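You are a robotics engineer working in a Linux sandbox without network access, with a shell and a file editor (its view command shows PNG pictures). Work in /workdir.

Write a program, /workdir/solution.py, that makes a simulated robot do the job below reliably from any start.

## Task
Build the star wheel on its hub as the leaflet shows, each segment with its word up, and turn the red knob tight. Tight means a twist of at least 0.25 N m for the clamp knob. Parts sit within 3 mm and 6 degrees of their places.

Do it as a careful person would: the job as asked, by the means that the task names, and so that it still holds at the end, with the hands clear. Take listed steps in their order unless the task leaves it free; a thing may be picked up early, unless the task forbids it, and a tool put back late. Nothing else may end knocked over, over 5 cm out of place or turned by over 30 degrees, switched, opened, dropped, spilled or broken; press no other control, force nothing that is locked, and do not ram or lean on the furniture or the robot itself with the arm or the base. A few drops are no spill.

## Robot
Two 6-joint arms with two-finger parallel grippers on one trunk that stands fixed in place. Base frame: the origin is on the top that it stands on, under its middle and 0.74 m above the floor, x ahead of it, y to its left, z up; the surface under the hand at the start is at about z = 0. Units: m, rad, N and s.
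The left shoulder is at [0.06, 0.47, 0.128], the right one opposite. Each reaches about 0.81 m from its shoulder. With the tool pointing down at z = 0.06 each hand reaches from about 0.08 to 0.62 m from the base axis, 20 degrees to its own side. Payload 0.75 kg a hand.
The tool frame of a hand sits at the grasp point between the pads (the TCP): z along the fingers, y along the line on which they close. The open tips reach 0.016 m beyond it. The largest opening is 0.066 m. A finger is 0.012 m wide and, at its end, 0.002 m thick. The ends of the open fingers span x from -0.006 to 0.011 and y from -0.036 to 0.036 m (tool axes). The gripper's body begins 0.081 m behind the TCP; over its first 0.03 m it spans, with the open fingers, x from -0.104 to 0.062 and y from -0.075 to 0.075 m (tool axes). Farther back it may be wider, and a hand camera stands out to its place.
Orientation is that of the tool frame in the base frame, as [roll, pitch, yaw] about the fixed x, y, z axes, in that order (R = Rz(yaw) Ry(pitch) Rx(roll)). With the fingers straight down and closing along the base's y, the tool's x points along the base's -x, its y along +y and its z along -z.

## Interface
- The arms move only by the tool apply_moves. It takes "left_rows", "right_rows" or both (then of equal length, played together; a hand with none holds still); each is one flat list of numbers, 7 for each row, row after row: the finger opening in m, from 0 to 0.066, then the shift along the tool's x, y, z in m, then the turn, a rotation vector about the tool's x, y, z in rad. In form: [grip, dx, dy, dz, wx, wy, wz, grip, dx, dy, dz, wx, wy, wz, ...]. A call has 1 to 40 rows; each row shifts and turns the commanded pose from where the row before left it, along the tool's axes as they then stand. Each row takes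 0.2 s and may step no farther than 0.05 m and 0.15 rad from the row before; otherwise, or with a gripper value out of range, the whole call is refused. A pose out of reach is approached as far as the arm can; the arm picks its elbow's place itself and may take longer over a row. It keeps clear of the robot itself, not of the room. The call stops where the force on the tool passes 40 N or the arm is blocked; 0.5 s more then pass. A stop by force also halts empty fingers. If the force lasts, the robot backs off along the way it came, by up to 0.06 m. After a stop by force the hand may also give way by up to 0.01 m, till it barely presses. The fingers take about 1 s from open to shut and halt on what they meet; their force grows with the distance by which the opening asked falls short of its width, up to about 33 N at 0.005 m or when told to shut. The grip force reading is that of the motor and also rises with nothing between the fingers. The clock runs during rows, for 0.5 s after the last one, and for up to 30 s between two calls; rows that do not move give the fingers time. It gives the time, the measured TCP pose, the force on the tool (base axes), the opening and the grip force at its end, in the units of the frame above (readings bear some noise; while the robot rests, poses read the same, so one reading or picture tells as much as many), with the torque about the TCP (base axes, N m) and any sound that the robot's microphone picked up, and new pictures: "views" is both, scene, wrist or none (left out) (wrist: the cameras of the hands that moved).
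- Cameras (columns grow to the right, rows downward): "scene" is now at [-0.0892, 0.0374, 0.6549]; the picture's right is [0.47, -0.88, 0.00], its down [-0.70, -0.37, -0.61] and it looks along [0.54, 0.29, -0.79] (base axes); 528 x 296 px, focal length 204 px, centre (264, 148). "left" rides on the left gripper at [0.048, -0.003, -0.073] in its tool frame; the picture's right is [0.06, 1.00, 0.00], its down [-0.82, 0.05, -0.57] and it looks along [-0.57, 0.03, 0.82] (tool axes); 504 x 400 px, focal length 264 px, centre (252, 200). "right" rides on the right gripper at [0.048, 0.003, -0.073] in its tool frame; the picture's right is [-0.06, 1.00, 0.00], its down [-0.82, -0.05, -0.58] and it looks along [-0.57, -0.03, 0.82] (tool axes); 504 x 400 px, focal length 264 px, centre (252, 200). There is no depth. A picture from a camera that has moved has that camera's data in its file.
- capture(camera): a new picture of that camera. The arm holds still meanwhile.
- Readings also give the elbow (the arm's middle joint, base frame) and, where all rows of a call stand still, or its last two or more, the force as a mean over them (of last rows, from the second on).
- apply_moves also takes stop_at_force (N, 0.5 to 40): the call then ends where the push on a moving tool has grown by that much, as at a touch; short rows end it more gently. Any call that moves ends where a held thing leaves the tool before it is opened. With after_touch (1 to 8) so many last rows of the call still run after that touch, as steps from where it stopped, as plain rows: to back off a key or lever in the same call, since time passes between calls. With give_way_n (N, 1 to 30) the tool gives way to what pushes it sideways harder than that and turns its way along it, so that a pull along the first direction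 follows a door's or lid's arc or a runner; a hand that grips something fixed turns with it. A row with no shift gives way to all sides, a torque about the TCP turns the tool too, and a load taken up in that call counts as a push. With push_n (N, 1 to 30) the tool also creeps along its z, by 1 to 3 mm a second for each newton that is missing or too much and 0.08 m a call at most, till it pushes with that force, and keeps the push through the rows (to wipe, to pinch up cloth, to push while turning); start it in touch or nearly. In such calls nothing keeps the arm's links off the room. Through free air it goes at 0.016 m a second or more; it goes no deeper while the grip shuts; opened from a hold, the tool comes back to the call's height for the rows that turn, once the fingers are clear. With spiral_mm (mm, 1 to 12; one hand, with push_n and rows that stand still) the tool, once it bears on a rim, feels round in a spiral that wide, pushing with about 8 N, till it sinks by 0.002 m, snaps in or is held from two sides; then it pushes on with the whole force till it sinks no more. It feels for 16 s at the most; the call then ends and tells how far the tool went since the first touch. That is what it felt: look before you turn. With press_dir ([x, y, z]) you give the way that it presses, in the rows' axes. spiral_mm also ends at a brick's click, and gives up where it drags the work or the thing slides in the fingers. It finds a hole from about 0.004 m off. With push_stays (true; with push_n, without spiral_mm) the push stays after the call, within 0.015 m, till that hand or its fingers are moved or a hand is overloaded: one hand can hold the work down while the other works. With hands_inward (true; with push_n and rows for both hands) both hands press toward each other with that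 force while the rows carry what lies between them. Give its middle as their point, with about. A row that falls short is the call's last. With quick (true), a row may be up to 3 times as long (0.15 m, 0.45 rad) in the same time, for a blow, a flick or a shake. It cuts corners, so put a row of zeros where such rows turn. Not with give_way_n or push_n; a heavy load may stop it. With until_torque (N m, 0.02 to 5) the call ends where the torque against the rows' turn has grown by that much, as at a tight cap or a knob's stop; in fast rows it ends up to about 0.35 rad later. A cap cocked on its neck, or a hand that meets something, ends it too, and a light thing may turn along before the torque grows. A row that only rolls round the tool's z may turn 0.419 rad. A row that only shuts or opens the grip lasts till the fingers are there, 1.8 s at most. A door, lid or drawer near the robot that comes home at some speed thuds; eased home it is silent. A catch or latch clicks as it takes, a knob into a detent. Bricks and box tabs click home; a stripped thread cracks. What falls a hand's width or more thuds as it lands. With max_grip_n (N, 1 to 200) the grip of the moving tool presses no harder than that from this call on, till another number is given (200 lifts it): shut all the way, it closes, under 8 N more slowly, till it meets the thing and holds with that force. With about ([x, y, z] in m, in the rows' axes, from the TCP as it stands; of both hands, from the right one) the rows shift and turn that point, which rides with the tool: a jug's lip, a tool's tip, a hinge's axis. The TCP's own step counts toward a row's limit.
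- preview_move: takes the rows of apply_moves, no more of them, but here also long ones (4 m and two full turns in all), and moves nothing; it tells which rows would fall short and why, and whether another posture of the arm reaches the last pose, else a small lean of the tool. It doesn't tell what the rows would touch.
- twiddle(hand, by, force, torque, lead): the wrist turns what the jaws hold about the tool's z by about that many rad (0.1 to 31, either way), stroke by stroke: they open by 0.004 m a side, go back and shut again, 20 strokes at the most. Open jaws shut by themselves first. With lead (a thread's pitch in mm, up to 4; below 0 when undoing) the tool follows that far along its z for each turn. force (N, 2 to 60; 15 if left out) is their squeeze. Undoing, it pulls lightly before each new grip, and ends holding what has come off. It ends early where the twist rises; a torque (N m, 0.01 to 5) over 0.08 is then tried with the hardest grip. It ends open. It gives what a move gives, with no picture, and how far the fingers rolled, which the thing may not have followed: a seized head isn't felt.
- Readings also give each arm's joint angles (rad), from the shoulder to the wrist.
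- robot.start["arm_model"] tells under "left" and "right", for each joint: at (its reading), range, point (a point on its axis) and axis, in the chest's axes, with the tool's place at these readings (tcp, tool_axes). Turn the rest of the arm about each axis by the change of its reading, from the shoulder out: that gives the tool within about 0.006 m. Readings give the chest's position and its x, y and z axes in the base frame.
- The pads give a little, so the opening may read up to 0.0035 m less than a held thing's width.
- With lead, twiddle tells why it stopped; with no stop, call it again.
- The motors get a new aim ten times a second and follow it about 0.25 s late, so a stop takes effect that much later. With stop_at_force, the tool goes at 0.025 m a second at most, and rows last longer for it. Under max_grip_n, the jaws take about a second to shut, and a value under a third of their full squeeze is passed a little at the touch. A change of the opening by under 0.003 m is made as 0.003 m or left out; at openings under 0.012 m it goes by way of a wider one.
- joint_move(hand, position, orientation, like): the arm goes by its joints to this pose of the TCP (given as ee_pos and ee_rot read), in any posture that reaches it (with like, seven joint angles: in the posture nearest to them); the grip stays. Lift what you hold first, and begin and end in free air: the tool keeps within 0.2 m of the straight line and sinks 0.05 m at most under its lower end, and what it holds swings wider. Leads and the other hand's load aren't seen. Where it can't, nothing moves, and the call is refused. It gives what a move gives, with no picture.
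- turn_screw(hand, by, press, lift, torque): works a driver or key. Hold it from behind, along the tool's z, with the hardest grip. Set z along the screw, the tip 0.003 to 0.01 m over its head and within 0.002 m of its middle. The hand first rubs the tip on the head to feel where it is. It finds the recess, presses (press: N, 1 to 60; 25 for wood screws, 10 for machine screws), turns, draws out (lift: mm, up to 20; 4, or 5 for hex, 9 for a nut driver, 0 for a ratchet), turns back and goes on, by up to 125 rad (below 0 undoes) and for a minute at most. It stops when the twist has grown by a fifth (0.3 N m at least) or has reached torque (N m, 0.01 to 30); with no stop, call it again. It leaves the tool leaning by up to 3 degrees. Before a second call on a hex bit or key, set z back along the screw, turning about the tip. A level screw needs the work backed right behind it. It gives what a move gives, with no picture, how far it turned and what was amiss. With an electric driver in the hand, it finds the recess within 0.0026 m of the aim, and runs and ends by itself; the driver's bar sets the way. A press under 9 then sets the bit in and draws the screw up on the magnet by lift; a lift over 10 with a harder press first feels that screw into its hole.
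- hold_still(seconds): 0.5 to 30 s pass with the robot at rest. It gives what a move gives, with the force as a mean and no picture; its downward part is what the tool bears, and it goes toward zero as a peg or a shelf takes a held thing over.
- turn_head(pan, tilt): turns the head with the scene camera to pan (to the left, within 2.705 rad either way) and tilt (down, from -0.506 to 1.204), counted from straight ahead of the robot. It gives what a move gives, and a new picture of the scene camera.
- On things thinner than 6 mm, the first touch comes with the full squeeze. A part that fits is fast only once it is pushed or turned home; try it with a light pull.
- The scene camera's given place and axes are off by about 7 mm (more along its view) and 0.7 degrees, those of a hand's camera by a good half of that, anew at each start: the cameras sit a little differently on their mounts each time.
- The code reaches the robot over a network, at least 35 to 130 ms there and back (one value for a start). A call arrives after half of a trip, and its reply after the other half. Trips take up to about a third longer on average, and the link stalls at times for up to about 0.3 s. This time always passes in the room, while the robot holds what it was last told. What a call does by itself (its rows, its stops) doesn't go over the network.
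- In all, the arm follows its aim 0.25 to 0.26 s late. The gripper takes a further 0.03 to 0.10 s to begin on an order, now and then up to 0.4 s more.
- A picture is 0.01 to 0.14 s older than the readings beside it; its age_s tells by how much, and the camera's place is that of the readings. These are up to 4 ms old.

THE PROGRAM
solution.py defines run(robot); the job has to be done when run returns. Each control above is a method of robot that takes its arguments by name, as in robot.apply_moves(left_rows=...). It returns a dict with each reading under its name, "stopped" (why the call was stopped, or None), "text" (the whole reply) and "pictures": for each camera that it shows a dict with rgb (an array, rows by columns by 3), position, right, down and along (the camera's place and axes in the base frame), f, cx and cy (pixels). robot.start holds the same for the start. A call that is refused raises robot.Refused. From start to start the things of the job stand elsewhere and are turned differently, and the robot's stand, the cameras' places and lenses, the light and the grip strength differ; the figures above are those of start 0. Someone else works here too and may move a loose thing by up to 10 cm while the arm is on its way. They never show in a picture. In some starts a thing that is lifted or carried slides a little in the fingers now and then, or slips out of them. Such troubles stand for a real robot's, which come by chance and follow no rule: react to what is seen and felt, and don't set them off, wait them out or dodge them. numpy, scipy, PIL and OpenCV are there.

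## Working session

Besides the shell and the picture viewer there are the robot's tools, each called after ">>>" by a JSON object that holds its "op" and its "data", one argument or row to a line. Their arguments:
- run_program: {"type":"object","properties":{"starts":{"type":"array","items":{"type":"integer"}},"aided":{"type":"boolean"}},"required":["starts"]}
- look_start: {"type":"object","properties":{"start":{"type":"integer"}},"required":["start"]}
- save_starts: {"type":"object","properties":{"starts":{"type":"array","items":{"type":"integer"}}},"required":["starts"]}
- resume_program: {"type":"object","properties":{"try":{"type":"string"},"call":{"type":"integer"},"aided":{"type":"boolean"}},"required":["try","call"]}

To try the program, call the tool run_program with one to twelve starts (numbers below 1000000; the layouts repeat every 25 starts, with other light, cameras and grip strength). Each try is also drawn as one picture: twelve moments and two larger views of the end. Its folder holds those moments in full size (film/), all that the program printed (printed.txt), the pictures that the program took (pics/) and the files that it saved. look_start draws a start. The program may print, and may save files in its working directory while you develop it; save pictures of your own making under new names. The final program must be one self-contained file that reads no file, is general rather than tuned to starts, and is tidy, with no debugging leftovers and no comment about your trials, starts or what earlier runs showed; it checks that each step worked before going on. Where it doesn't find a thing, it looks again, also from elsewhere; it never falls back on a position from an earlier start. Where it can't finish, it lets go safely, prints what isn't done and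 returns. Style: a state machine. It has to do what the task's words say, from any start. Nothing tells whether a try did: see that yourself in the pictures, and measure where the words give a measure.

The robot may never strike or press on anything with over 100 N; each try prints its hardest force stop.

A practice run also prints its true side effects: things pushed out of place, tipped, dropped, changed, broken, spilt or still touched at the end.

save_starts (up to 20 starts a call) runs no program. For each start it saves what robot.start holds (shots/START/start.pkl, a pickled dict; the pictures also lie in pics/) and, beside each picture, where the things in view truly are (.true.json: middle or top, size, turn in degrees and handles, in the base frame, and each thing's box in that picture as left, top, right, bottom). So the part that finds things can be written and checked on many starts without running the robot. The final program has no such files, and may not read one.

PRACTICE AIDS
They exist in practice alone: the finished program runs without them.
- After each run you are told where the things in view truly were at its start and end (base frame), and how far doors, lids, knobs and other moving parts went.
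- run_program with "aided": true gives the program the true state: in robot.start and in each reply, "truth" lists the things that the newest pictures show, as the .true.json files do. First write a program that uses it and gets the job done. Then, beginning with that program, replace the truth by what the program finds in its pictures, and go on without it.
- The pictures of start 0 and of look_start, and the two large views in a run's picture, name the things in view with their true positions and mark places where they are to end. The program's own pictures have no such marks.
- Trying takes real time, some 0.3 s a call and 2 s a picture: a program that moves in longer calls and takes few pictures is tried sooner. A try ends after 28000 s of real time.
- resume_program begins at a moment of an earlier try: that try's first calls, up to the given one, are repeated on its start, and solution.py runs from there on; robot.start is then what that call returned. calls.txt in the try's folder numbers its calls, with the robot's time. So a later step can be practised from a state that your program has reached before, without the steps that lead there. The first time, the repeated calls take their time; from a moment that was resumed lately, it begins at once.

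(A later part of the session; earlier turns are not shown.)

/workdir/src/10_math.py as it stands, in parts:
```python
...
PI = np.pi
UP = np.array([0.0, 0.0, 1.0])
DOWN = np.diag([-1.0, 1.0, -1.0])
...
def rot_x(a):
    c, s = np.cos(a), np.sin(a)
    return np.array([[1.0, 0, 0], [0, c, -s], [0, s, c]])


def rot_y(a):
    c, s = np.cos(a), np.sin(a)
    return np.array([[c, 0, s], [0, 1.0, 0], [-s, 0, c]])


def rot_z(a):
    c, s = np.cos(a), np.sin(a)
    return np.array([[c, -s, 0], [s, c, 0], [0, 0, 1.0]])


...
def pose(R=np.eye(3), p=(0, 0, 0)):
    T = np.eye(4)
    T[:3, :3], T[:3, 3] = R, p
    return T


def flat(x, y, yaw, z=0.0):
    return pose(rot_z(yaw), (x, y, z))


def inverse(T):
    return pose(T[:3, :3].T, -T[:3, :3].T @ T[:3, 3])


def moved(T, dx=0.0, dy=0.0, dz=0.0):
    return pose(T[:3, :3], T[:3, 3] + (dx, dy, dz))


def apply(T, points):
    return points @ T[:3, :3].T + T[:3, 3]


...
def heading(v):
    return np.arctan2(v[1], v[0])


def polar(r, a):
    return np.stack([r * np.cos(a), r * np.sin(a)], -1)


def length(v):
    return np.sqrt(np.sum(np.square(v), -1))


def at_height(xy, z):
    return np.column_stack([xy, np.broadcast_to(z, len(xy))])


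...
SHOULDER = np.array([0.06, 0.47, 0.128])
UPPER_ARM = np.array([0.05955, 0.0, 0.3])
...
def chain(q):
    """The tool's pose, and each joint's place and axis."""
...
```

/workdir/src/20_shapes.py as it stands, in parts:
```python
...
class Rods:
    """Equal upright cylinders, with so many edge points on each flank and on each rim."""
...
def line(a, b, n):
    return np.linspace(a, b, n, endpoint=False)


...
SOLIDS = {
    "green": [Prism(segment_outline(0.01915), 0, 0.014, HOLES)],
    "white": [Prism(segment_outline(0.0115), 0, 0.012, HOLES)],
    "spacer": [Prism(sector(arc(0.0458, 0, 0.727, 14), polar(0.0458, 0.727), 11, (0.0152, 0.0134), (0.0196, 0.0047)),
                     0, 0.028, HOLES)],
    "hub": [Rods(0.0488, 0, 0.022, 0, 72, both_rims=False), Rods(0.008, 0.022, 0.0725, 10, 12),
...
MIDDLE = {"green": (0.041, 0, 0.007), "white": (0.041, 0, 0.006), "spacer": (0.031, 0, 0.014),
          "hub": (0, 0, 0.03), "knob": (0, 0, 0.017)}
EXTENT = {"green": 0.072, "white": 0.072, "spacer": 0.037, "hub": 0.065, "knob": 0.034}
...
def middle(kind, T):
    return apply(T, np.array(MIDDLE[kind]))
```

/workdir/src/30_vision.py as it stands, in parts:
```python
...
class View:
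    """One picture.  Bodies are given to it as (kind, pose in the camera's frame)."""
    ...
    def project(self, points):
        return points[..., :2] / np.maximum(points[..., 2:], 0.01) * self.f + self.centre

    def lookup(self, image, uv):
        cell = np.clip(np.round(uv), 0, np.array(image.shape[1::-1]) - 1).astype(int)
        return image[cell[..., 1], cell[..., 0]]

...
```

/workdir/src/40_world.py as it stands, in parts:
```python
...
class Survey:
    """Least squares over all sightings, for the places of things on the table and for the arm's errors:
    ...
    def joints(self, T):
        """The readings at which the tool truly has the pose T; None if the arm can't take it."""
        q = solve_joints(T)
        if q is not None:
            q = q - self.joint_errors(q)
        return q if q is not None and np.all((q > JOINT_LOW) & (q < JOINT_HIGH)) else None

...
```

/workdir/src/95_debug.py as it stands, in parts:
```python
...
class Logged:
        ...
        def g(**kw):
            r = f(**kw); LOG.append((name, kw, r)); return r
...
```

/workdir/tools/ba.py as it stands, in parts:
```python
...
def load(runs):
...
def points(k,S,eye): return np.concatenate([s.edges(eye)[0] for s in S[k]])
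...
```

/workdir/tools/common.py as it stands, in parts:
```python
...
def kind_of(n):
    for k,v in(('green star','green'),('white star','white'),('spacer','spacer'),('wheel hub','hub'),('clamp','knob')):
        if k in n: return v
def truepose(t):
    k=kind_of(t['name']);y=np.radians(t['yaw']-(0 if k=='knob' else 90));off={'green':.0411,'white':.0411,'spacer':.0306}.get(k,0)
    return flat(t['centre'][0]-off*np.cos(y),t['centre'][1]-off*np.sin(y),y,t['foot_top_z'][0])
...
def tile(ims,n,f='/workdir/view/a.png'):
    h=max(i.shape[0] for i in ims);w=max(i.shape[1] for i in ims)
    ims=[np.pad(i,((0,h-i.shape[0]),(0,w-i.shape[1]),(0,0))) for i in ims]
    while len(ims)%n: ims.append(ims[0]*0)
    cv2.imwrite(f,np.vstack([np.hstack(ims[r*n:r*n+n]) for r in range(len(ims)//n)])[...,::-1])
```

View /workdir/view/a.png

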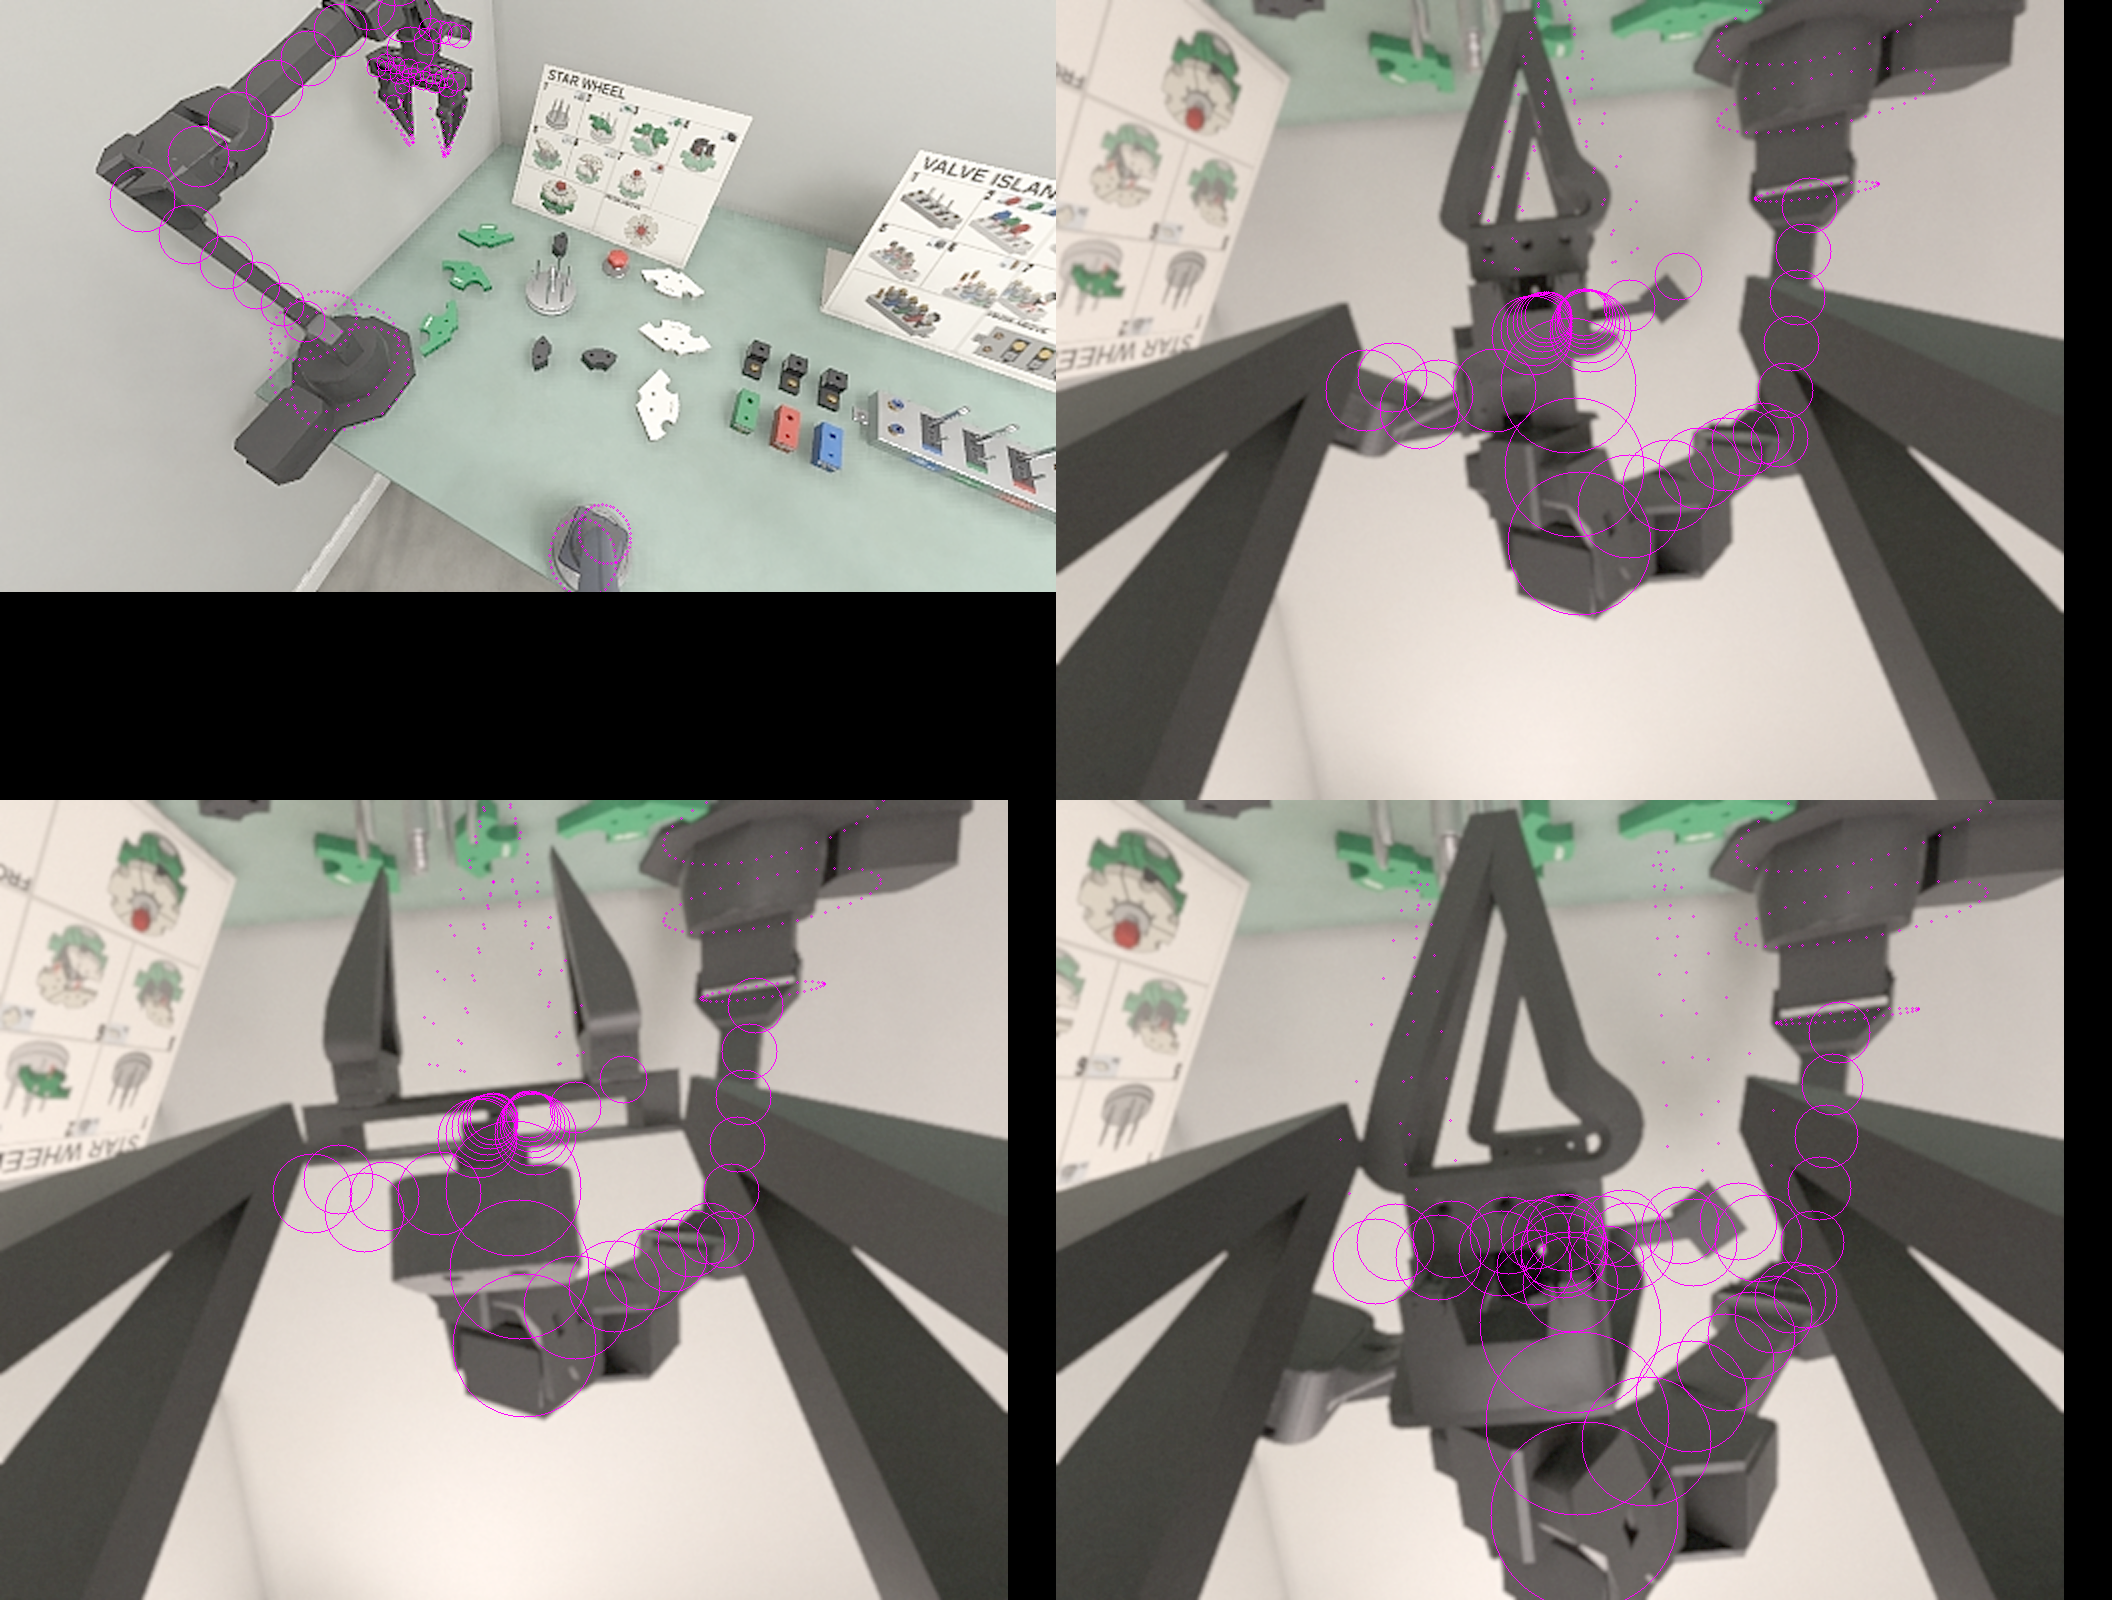

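```bash
cd /workdir; cat > src/35_spots.py <<'E'

# ---------------------------------------------------------------- things by their colour

class Plan:
    """A picture laid flat on the table, its colours taken relative to the mat's."""
    CELL = 0.003
    BLOB = {"green": (0.027, 0.075), "white": (0.028, 0.075), "spacer": (0.018, 0.045), "knob": (0.016, 0.04),
            "hub": (0.045, 0.08)}

    def __init__(self, view, z):
        self.xy = np.stack(np.meshgrid(np.arange(-0.06, 0.8, self.CELL), np.arange(-0.25, 0.75, self.CELL),
                                       indexing="ij"), -1)
        uv = view.project(apply(inverse(view.camera), np.dstack([self.xy, np.full(self.xy.shape[:2], z)])))
        self.valid = view.lookup(view.free, uv) > 0
        colour = np.log(cv2.remap(view.rgb, uv.astype(np.float32), None, cv2.INTER_LINEAR) + 8)
        centre = self.valid & (np.abs(self.xy - (0.3, 0.2)).max(-1) < 0.25)
        red, green, blue = cv2.split(colour - np.median(colour[centre if centre.any() else ~self.valid], 0))
        light, greenness, redness = (red + green + blue) / 3, green - (red + blue) / 2, red - green
        self.pale = self.valid & (greenness < -0.055) & (light > -0.6) & (redness < 0.5)
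        self.mat = self.valid & (np.abs(greenness) < 0.055) & (light > -0.6)
        self.masks = {"green": greenness > 0.17, "knob": redness > 0.55, "spacer": (light < -0.7) & (greenness < 0.1),
                      "white": self.pale & (light > 0.15), "hub": self.pale & (light < 0.1)}

    def spots(self, kind, allowed):
        """The middles of patches of the right colour and size, with a score each."""
        mask = (self.masks[kind] & self.valid & allowed(self.xy)).astype(np.float32)
        inner, outer = np.array(self.BLOB[kind]) / self.CELL
        r = length(np.indices((2 * int(outer) + 9,) * 2).T - int(outer) - 4)
        kernel = (r < inner) / np.sum(r < inner) - 1.5 * ((r > outer) & (r < outer + 4)) / np.sum((r > outer) & (r < outer + 4))
        score = cv2.GaussianBlur(cv2.filter2D(mask, -1, kernel), (0, 0), inner / 4)
        found = []
        while score.max() > 0.25:
            peak = self.xy.reshape(-1, 2)[score.argmax()]
            found.append((float(score.max()), peak))
            score[length(self.xy - peak) < 2.2 * inner * self.CELL] = 0
        return found

    def wall(self):
        """The foot of the wall on the left: a frame with x along it and y into it."""
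        rows = [(xy[0, 0], xy[np.flatnonzero(row)[-1], 1]) for xy, row in zip(self.xy, self.opened(self.mat, 5))
                if row.any() and 0.2 < xy[0, 0] < 0.6]
        slope, y = robust_line(np.array(rows) - (0.35, 0))
        return flat(0.35, y + self.CELL / 2, np.arctan(slope))

    def leaflet(self, wall):
        """The middle of the leaflet's foot: a frame with x away from the robot; None if it isn't seen."""
        ahead = (self.xy[..., 0] > 0.35) & (self.xy[..., 1] < wall[1, 3] - 0.02)
        paper = cv2.morphologyEx((self.masks["white"] & ahead).astype(np.uint8), cv2.MORPH_CLOSE, np.ones((3, 3)))
        count, labels, stats, _ = cv2.connectedComponentsWithStats(self.opened(paper, 5))
        if count < 2 or stats[1:, cv2.CC_STAT_AREA].max() * self.CELL ** 2 < 0.02:
            return None
        paper = labels == 1 + stats[1:, cv2.CC_STAT_AREA].argmax()
        foot = np.array([xy[np.argmax(column)][::-1] for xy, column in zip(self.xy.swapaxes(0, 1), paper.T) if column.any()])
        slope, x = robust_line(foot)
        ends = foot[np.abs(foot[:, 1] - x - slope * foot[:, 0]) < 0.009, 0]
        y = ends.min() + LEAFLET_WIDTH / 2
        return flat(x + slope * y, y, -np.arctan(slope))

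    @staticmethod
    def opened(mask, size):
        return cv2.morphologyEx(mask.astype(np.uint8), cv2.MORPH_OPEN, np.ones((size, size)))


def robust_line(points):
    """Slope and intercept of the gently sloping line that most of the points lie on."""
    best = (0, None)
    for slope in np.linspace(-0.3, 0.3, 61):
        cuts = points[:, 1] - slope * points[:, 0]
        near = np.abs(cuts[:, None] - cuts) < 0.004
        if near.sum(1).max() > best[0]:
            best = (near.sum(1).max(), near[near.sum(1).argmax()])
    return np.polyfit(*points[best[1]].T, 1)

E
cat >> src/20_shapes.py <<'E'

LEAFLET_WIDTH, LEAFLET_HEIGHT, LEAFLET_RUN = 0.42, 0.265, 0.134
E
cat > tools/t12.py <<'E'
from common import *
ims=[];stat={}
for i in range(30):
    s=pickle.load(open(f'shots/{i}/start.pkl','rb'));v=View(s['pictures']['scene'])
    t=[x for x in json.load(open(f'shots/{i}/pics/000_scene.true.json'))['things']]
    P=Plan(v,0);w=P.wall();lf=P.leaflet(w)
    o=np.full(P.valid.shape+(3,),0,np.uint8);o[P.valid]=(90,90,140);o[P.mat]=(120,160,130)
    for k,c in(('hub',(150,150,255)),('white',(255,255,255)),('green',(0,255,0)),('knob',(255,0,0)),('spacer',(30,30,30))): o[P.masks[k]&P.valid]=c
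    px=lambda p:(int((p[1]+.25)/.003),int((p[0]+.06)/.003))
    cv2.line(o,px(apply(w,np.array([-.3,0,0]))),px(apply(w,np.array([.3,0,0]))),(255,0,255))
    if lf is not None: cv2.line(o,px(apply(lf,np.array([0,-.21,0]))),px(apply(lf,np.array([0,.21,0]))),(255,0,255))
    def allowed(xy):
        p=np.dstack([xy,0*xy[...,0]]);l=apply(inverse(lf),p)
        return (apply(inverse(w),p)[...,1]<0)&(l[...,0]<-.003)&(length(xy-SHOULDER[:2])>.115)&(xy[...,0]>.03)&(length(xy)>.07)
    line_=''
    for k in MIDDLE:
        tr=[np.array(x['centre'][:2]) for x in t if kind_of(x['name'])==k]
        sp=Plan(v,{'hub':.025,'knob':.03,'spacer':.018}.get(k,.01)).spots(k,allowed);hit=0
        for sc,p in sp:
            d=min([length(p-c) for c in tr]+[1]);ok=d<.03;hit+=ok
            cv2.circle(o,px(p),4,(255,255,0) if ok else (255,0,255),1)
            stat.setdefault((k,ok),[]).append((sc,d,p[1]))
        if hit!=(1 if k in('hub','knob') else 3): line_+=f' {k}:{hit}'
    print(i,w[1,3].round(3),heading(w[:,0]).round(3),lf[:2,3].round(3),heading(lf[:,0]).round(3),line_)
    ims.append(o[::-1,::-1])
tile(ims,6)
for k,v in sorted(stat.items()):
    v=np.array(v);print(k,len(v),np.percentile(v[:,0],[0,10,50,100]).round(2),v[:,1].max().round(3),np.sort(v[v[:,2]>-.09,0])[::-1][:6].round(2) if not k[1] else '')
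E
python3 tools/t12.py
```

```text
0 0.601 0.011 [0.594 0.227] -0.052 
1 0.588 -0.008 [0.585 0.26 ] 0.015 
2 0.584 -0.01 [0.489 0.29 ] -0.002 
3 0.609 0.003 [0.606 0.242] -0.03 
4 0.601 0.001 [0.589 0.251] -0.02 
5 0.584 -0.011 [0.571 0.203] 0.029 
6 0.594 0.001 [0.562 0.239] 0.02 
7 0.59 -0.01 [0.586 0.149] -0.01 
8 0.598 0.003 [0.565 0.245] 0.083 
9 0.588 0.01 [0.588 0.374] -0.007 
10 0.6 -0.006 [0.583 0.221] -0.043 
11 0.604 -0.013 [0.567 0.236] -0.03 
12 0.604 0.017 [0.589 0.254] 0.061 
13 0.641 0.006 [0.568 0.32 ] -0.007 
14 0.606 0.006 [0.599 0.215] 0.008 
15 0.592 0.0 [0.58  0.347] -0.004 
16 0.583 0.002 [0.583 0.2  ] 0.014 
17 0.604 0.012 [0.579 0.173] -0.008 
18 0.589 -0.002 [0.57  0.323] -0.008 
19 0.601 0.017 [0.567 0.212] 0.1 
20 0.582 -0.0 [0.57  0.218] 0.002 
21 0.597 -0.006 [0.557 0.248] -0.009 
22 0.58 -0.008 [0.581 0.122] 0.027 
23 0.591 0.015 [0.599 0.194] 0.041 
24 0.604 0.009 [0.57  0.308] 0.038 
25 0.605 0.011 [0.576 0.23 ] -0.061 
26 0.586 0.002 [0.595 0.263] 0.023 
27 0.586 0.0 [0.476 0.293] 0.006 
28 0.598 0.002 [0.581 0.242] 0.005 
29 0.597 -0.017 [0.567 0.251] -0.031 
('green', np.False_) 30 [0.68 0.69 0.71 0.74] 0.623 []
('green', np.True_) 90 [0.74 0.86 0.93 0.98] 0.023 
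('hub', np.False_) 8 [0.25 0.25 0.25 0.28] 0.582 [0.28 0.26 0.25 0.25 0.25 0.25]
('hub', np.True_) 30 [0.56 0.6  0.67 0.79] 0.02 
('knob', np.False_) 32 [0.32 0.91 0.94 0.96] 0.62 []
('knob', np.True_) 30 [0.96 0.97 0.98 0.99] 0.023 
('spacer', np.False_) 160 [0.25 0.26 0.55 0.95] 0.553 [0.95 0.82 0.82 0.78 0.74 0.69]
('spacer', np.True_) 90 [0.37 0.54 0.89 1.  ] 0.025 
('white', np.False_) 15 [0.25 0.27 0.37 0.54] 0.281 [0.54 0.47 0.46 0.43 0.43 0.42]
('white', np.True_) 90 [0.5  0.84 0.92 0.96] 0.022 
```

View /workdir/view/a.png

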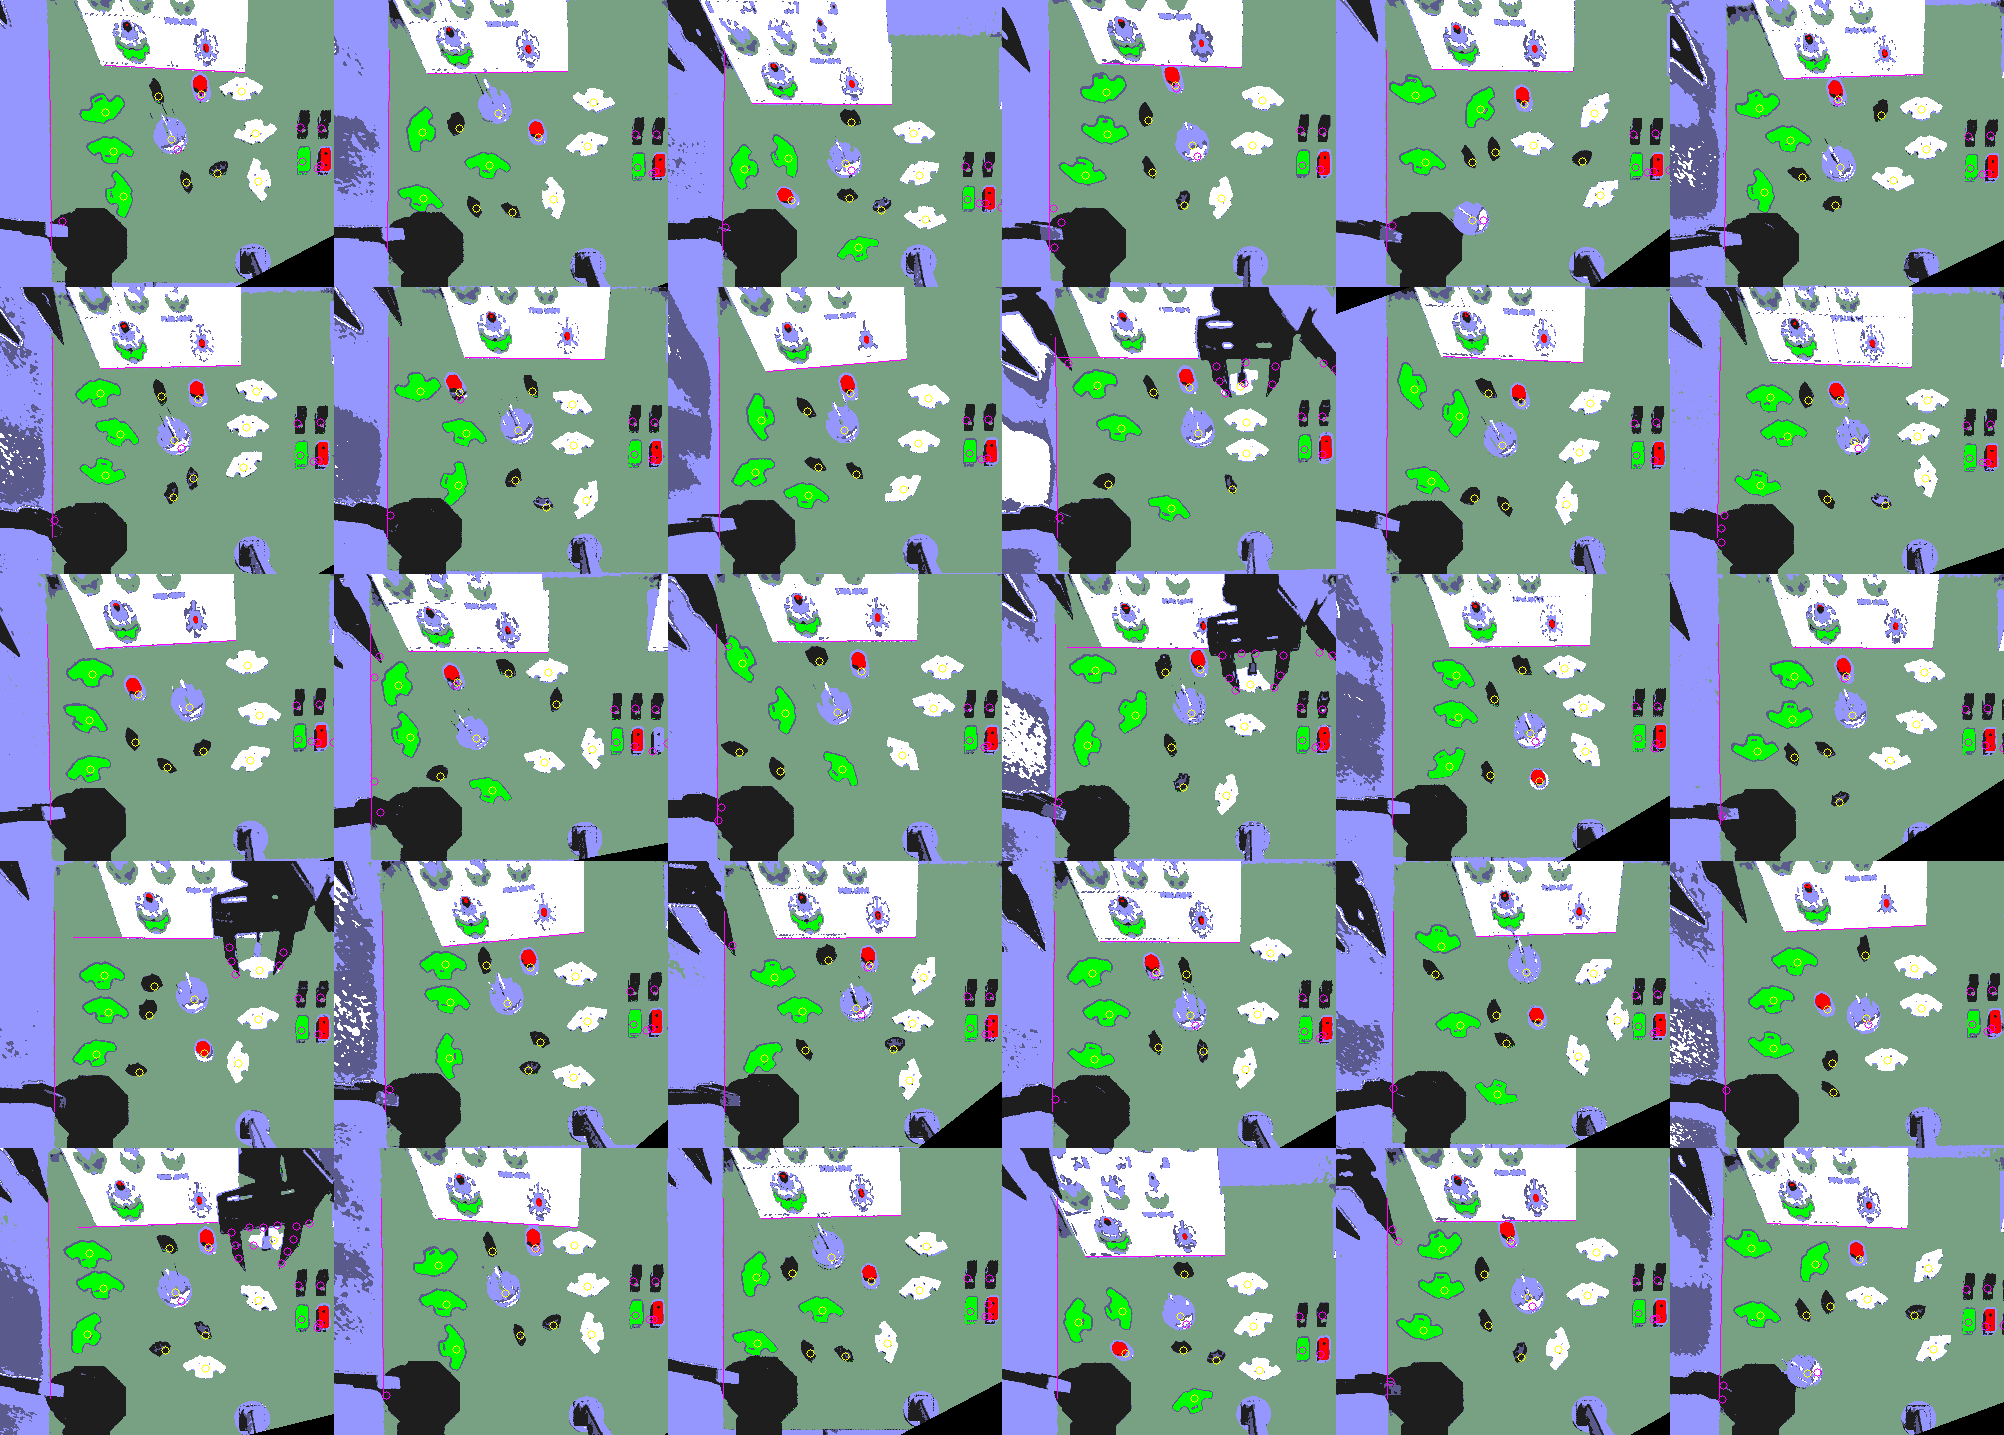

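```bash
cd /workdir; cat > src/45_room.py <<'E'

# ---------------------------------------------------------------- keeping clear

OPEN = 0.066
PINCH = np.array([0.004, 0.0, 0.016])
HAND_BALLS = np.array(
    [(x, y, -0.095, 0.014) for x in (-0.01, 0.01) for y in np.linspace(-0.061, 0.061, 7)]
    + [(x, y, z, 0.018) for x, z in ((-0.088, -0.118), (-0.066, -0.13)) for y in (-0.017, 0.017)]
    + [(0.052, 0, -0.079, 0.011), (0.03, 0, -0.09, 0.012), (-0.035, 0, -0.125, 0.02), (0, 0, -0.125, 0.032),
       (0, 0, -0.165, 0.036), (0, 0, -0.205, 0.04)])
FINGER_POINTS = np.array([(x, y, PINCH[2] - h) for h in (0, 0.005, 0.01, 0.018, 0.028, 0.04, 0.055, 0.07)
                          for x in (-0.0005 - 0.34 * h, 0.004, 0.0086 + 0.27 * h) for y in (0.09 * h, 0.002 + 0.33 * h)])
ROBOT_FEET = [Rods(0.112, 0, 0.02, 0, 0, [SHOULDER[:2]]), Rods(0.08, 0, 0.08, 0, 0, [SHOULDER[:2]]),
              Rods(0.06, 0, 0.17, 0, 0, [SHOULDER[:2]]), Rods(0.05, 0, 0.02, 0, 0), Rods(0.03, 0, 1.0, 0, 0)]


def finger_points(opening):
    side = FINGER_POINTS + (0, opening / 2, 0)
    return np.vstack([side, side * (1, -1, 1)])


def body_points(kind):
    """Points round the outside of a thing."""
    found = []
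    for solid in SOLIDS[kind]:
        ring = solid.outline[::4] if isinstance(solid, Prism) else solid.centres[0] + polar(solid.radius, line(0, 2 * PI, 12))
        found += [at_height(ring, solid.z0), at_height(ring, solid.z1)]
    return np.vstack(found)


class Room:
    """The wall, the leaflet, the robot's own feet and the bodies on the table."""

    def __init__(self, wall, leaflet):
        self.wall, self.leaflet = wall, leaflet

    def furniture_distance(self, points):
        distance = -apply(inverse(self.wall), points)[..., 1]
        if self.leaflet is not None:
            x, y, z = np.moveaxis(apply(inverse(self.leaflet), points), -1, 0)
            ahead = (z * LEAFLET_RUN - x * LEAFLET_HEIGHT) / np.hypot(LEAFLET_RUN, LEAFLET_HEIGHT)
            outside = np.stack([ahead, np.abs(y) - LEAFLET_WIDTH / 2, z - LEAFLET_HEIGHT], -1)
            distance = np.minimum(distance, length(np.maximum(outside, 0)) + np.minimum(outside.max(-1), 0))
        return distance

    def distance(self, points, bodies=()):
        found = [self.furniture_distance(points)] + [solid.distance(points) for solid in ROBOT_FEET]
        for kind, T in bodies:
            if length(points - middle(kind, T)).min() < EXTENT[kind] + 0.07:
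                local = apply(inverse(T), points)
                found += [solid.distance(local) for solid in SOLIDS[kind]]
        return np.min(found, 0)

    def clearance(self, q, opening, bodies=(), load=None, floor=True):
        """The least gap between the arm at its true joint angles q and the room.  load: points that ride along."""
        T, places, _ = chain(q)
        tips = finger_points(opening) if load is None else np.vstack([finger_points(opening), load])
        points = apply(T, np.vstack([HAND_BALLS[:, :3], tips]))
        radii = np.pad(HAND_BALLS[:, 3], (0, len(tips)))
        gaps = self.distance(points, bodies) - radii
        heights = (points[:, 2] - radii)[:None if floor else len(HAND_BALLS)]
        corner = SHOULDER + rot_z(-q[0]) @ rot_y(q[1]) @ (UPPER_ARM * UP)
        links = self.furniture_distance(np.vstack([corner, line(places[2], places[3], 5)])) - 0.04
        upper_arm = length(points[:len(HAND_BALLS), None] - line(SHOULDER, corner, 8)) - HAND_BALLS[:, 3:] - 0.035
        return min(gaps.min(), heights.min(), links.min(), upper_arm.min())


def hand_pose(point, yaw, pitch=0.0, roll=0.0):
    """The tool's pose with its fingertips at a point: pointing down, then leant about its y and x."""
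    R = rot_z(yaw) @ DOWN @ rot_y(pitch) @ rot_x(roll)
    return pose(R, np.array(point) - R @ PINCH)

E
cat > tools/t13.py <<'E'
from common import *
S=Survey()
def grips(kind):
    if kind in('green','white'): base=[((.0608,0,.004),a,.05 if kind=='green' else .066) for a in(0,PI)]
    if kind=='spacer': base=[((.0325,0,.018),a,.042) for a in(PI/2,-PI/2)]
    if kind=='knob': base=[((0,0,.023),a,.055) for a in np.arange(6)*PI/3+PI/2]
    for c,a,o in base:
        for p in np.radians([0,10,-10,20,-20,30,-30,40,-40,50,-50]):
            for r in np.radians([0,7,-7,14,-14]):
                yield abs(p)+3*abs(r),hand_pose(c,a,p,r),o,(round(np.degrees(a)),round(np.degrees(p)),round(np.degrees(r)))
for i in range(25):
    s=pickle.load(open(f'shots/{i}/start.pkl','rb'));v=View(s['pictures']['scene'])
    t=[x for x in json.load(open(f'shots/{i}/pics/000_scene.true.json'))['things'] if kind_of(x['name'])]
    P=Plan(v,0);w=flat(.35,.64 if i==13 else .59,0);lf=P.leaflet(w);room=Room(w,lf)
    B=[(kind_of(x['name']),truepose(x)) for x in t];o=''
    for j,(k,T) in enumerate(B):
        if k=='hub': o+=f' hub r{length(T[:2,3]-SHOULDER[:2]):.2f} d{room.distance(T[None,:3,3]+(0,0,.021))[0]:.3f}';continue
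        oth=[b for n,b in enumerate(B) if n!=j and ['green','spacer','white','knob','hub'].index(b[0])>=['green','spacer','white','knob','hub'].index(k)]
        res=None
        for c,G,op,nm in sorted(grips(k),key=lambda g:g[0]):
            qs=[S.joints(moved(T@G,dz=z)) for z in(0,.05)]
            if all(q is not None and room.clearance(q,op,oth,floor=False)>.008 for q in qs): res=nm;break
        if res is None or res[1] or res[2]: o+=f' {k}({middle(k,T)[0]:.2f},{middle(k,T)[1]:.2f},y{np.degrees(heading(T[:,0])):.0f}):{res and res[1:]}'
    print(i,o)
E
UPTO=45 python3 tools/t13.py
```

```text
0  hub r0.39 d0.212 white(0.50,0.03,y-179):(10, 0)
1  hub r0.46 d0.109 green(0.20,0.49,y164):None spacer(0.18,0.33,y104):(-20, 0) white(0.49,-0.02,y-8):(-30, 0)
2  hub r0.35 d0.173 knob(0.19,0.39,y112):(-10, 0)
3  hub r0.41 d0.236 white(0.48,-0.03,y171):(20, 0)
4  hub r0.16 d0.044 green(0.52,0.51,y-5):(0, -7) white(0.46,-0.03,y-129):(-10, -14)
5  hub r0.33 d0.221 white(0.48,0.00,y-179):(20, 0)
6  hub r0.38 d0.198 white(0.49,-0.02,y166):(20, 0)
7  hub r0.41 d0.200
8  hub r0.40 d0.179 green(0.17,0.33,y173):(-20, 0) white(0.46,-0.03,y167):(20, 0)
9  hub r0.43 d0.215 green(0.13,0.25,y160):(-10, 0) white(0.49,0.04,y-150):(0, -7)
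10  hub r0.35 d0.230 spacer(0.17,0.34,y42):(20, 0) white(0.45,-0.01,y-160):(30, 0)
11  hub r0.41 d0.199 spacer(0.17,0.27,y125):(-10, 0) white(0.47,-0.02,y178):(20, 0)
12  hub r0.45 d0.181 white(0.52,0.00,y2):(-40, 0)
13  hub r0.29 d0.182
14  hub r0.40 d0.196 spacer(0.27,0.53,y3):(10, 0) white(0.40,-0.04,y171):(10, 0) white(0.51,-0.07,y-180):(40, -7)
15  hub r0.44 d0.176 white(0.47,0.01,y160):(10, 0)
16  hub r0.39 d0.249 spacer(0.20,0.30,y-85):(10, 0)
17  hub r0.43 d0.179 white(0.51,-0.02,y166):(20, 0)
18  hub r0.45 d0.165 spacer(0.18,0.34,y-167):(20, 0) white(0.48,-0.02,y175):(20, 0)
19  hub r0.40 d0.177
20  hub r0.41 d0.192 green(0.21,0.47,y-142):None white(0.45,-0.01,y61):(20, 0)
21  hub r0.40 d0.199 white(0.53,-0.05,y172):(40, 0)
22  hub r0.50 d0.099 green(0.10,0.27,y-19):(10, 0) white(0.32,-0.08,y-90):(-20, 0) white(0.46,-0.01,y-151):(0, -14)
23  hub r0.40 d0.255 spacer(0.11,0.27,y-41):(-20, 0) white(0.46,0.02,y170):(10, 0)
24  hub r0.41 d0.183 white(0.53,-0.06,y5):(-50, 14)
```

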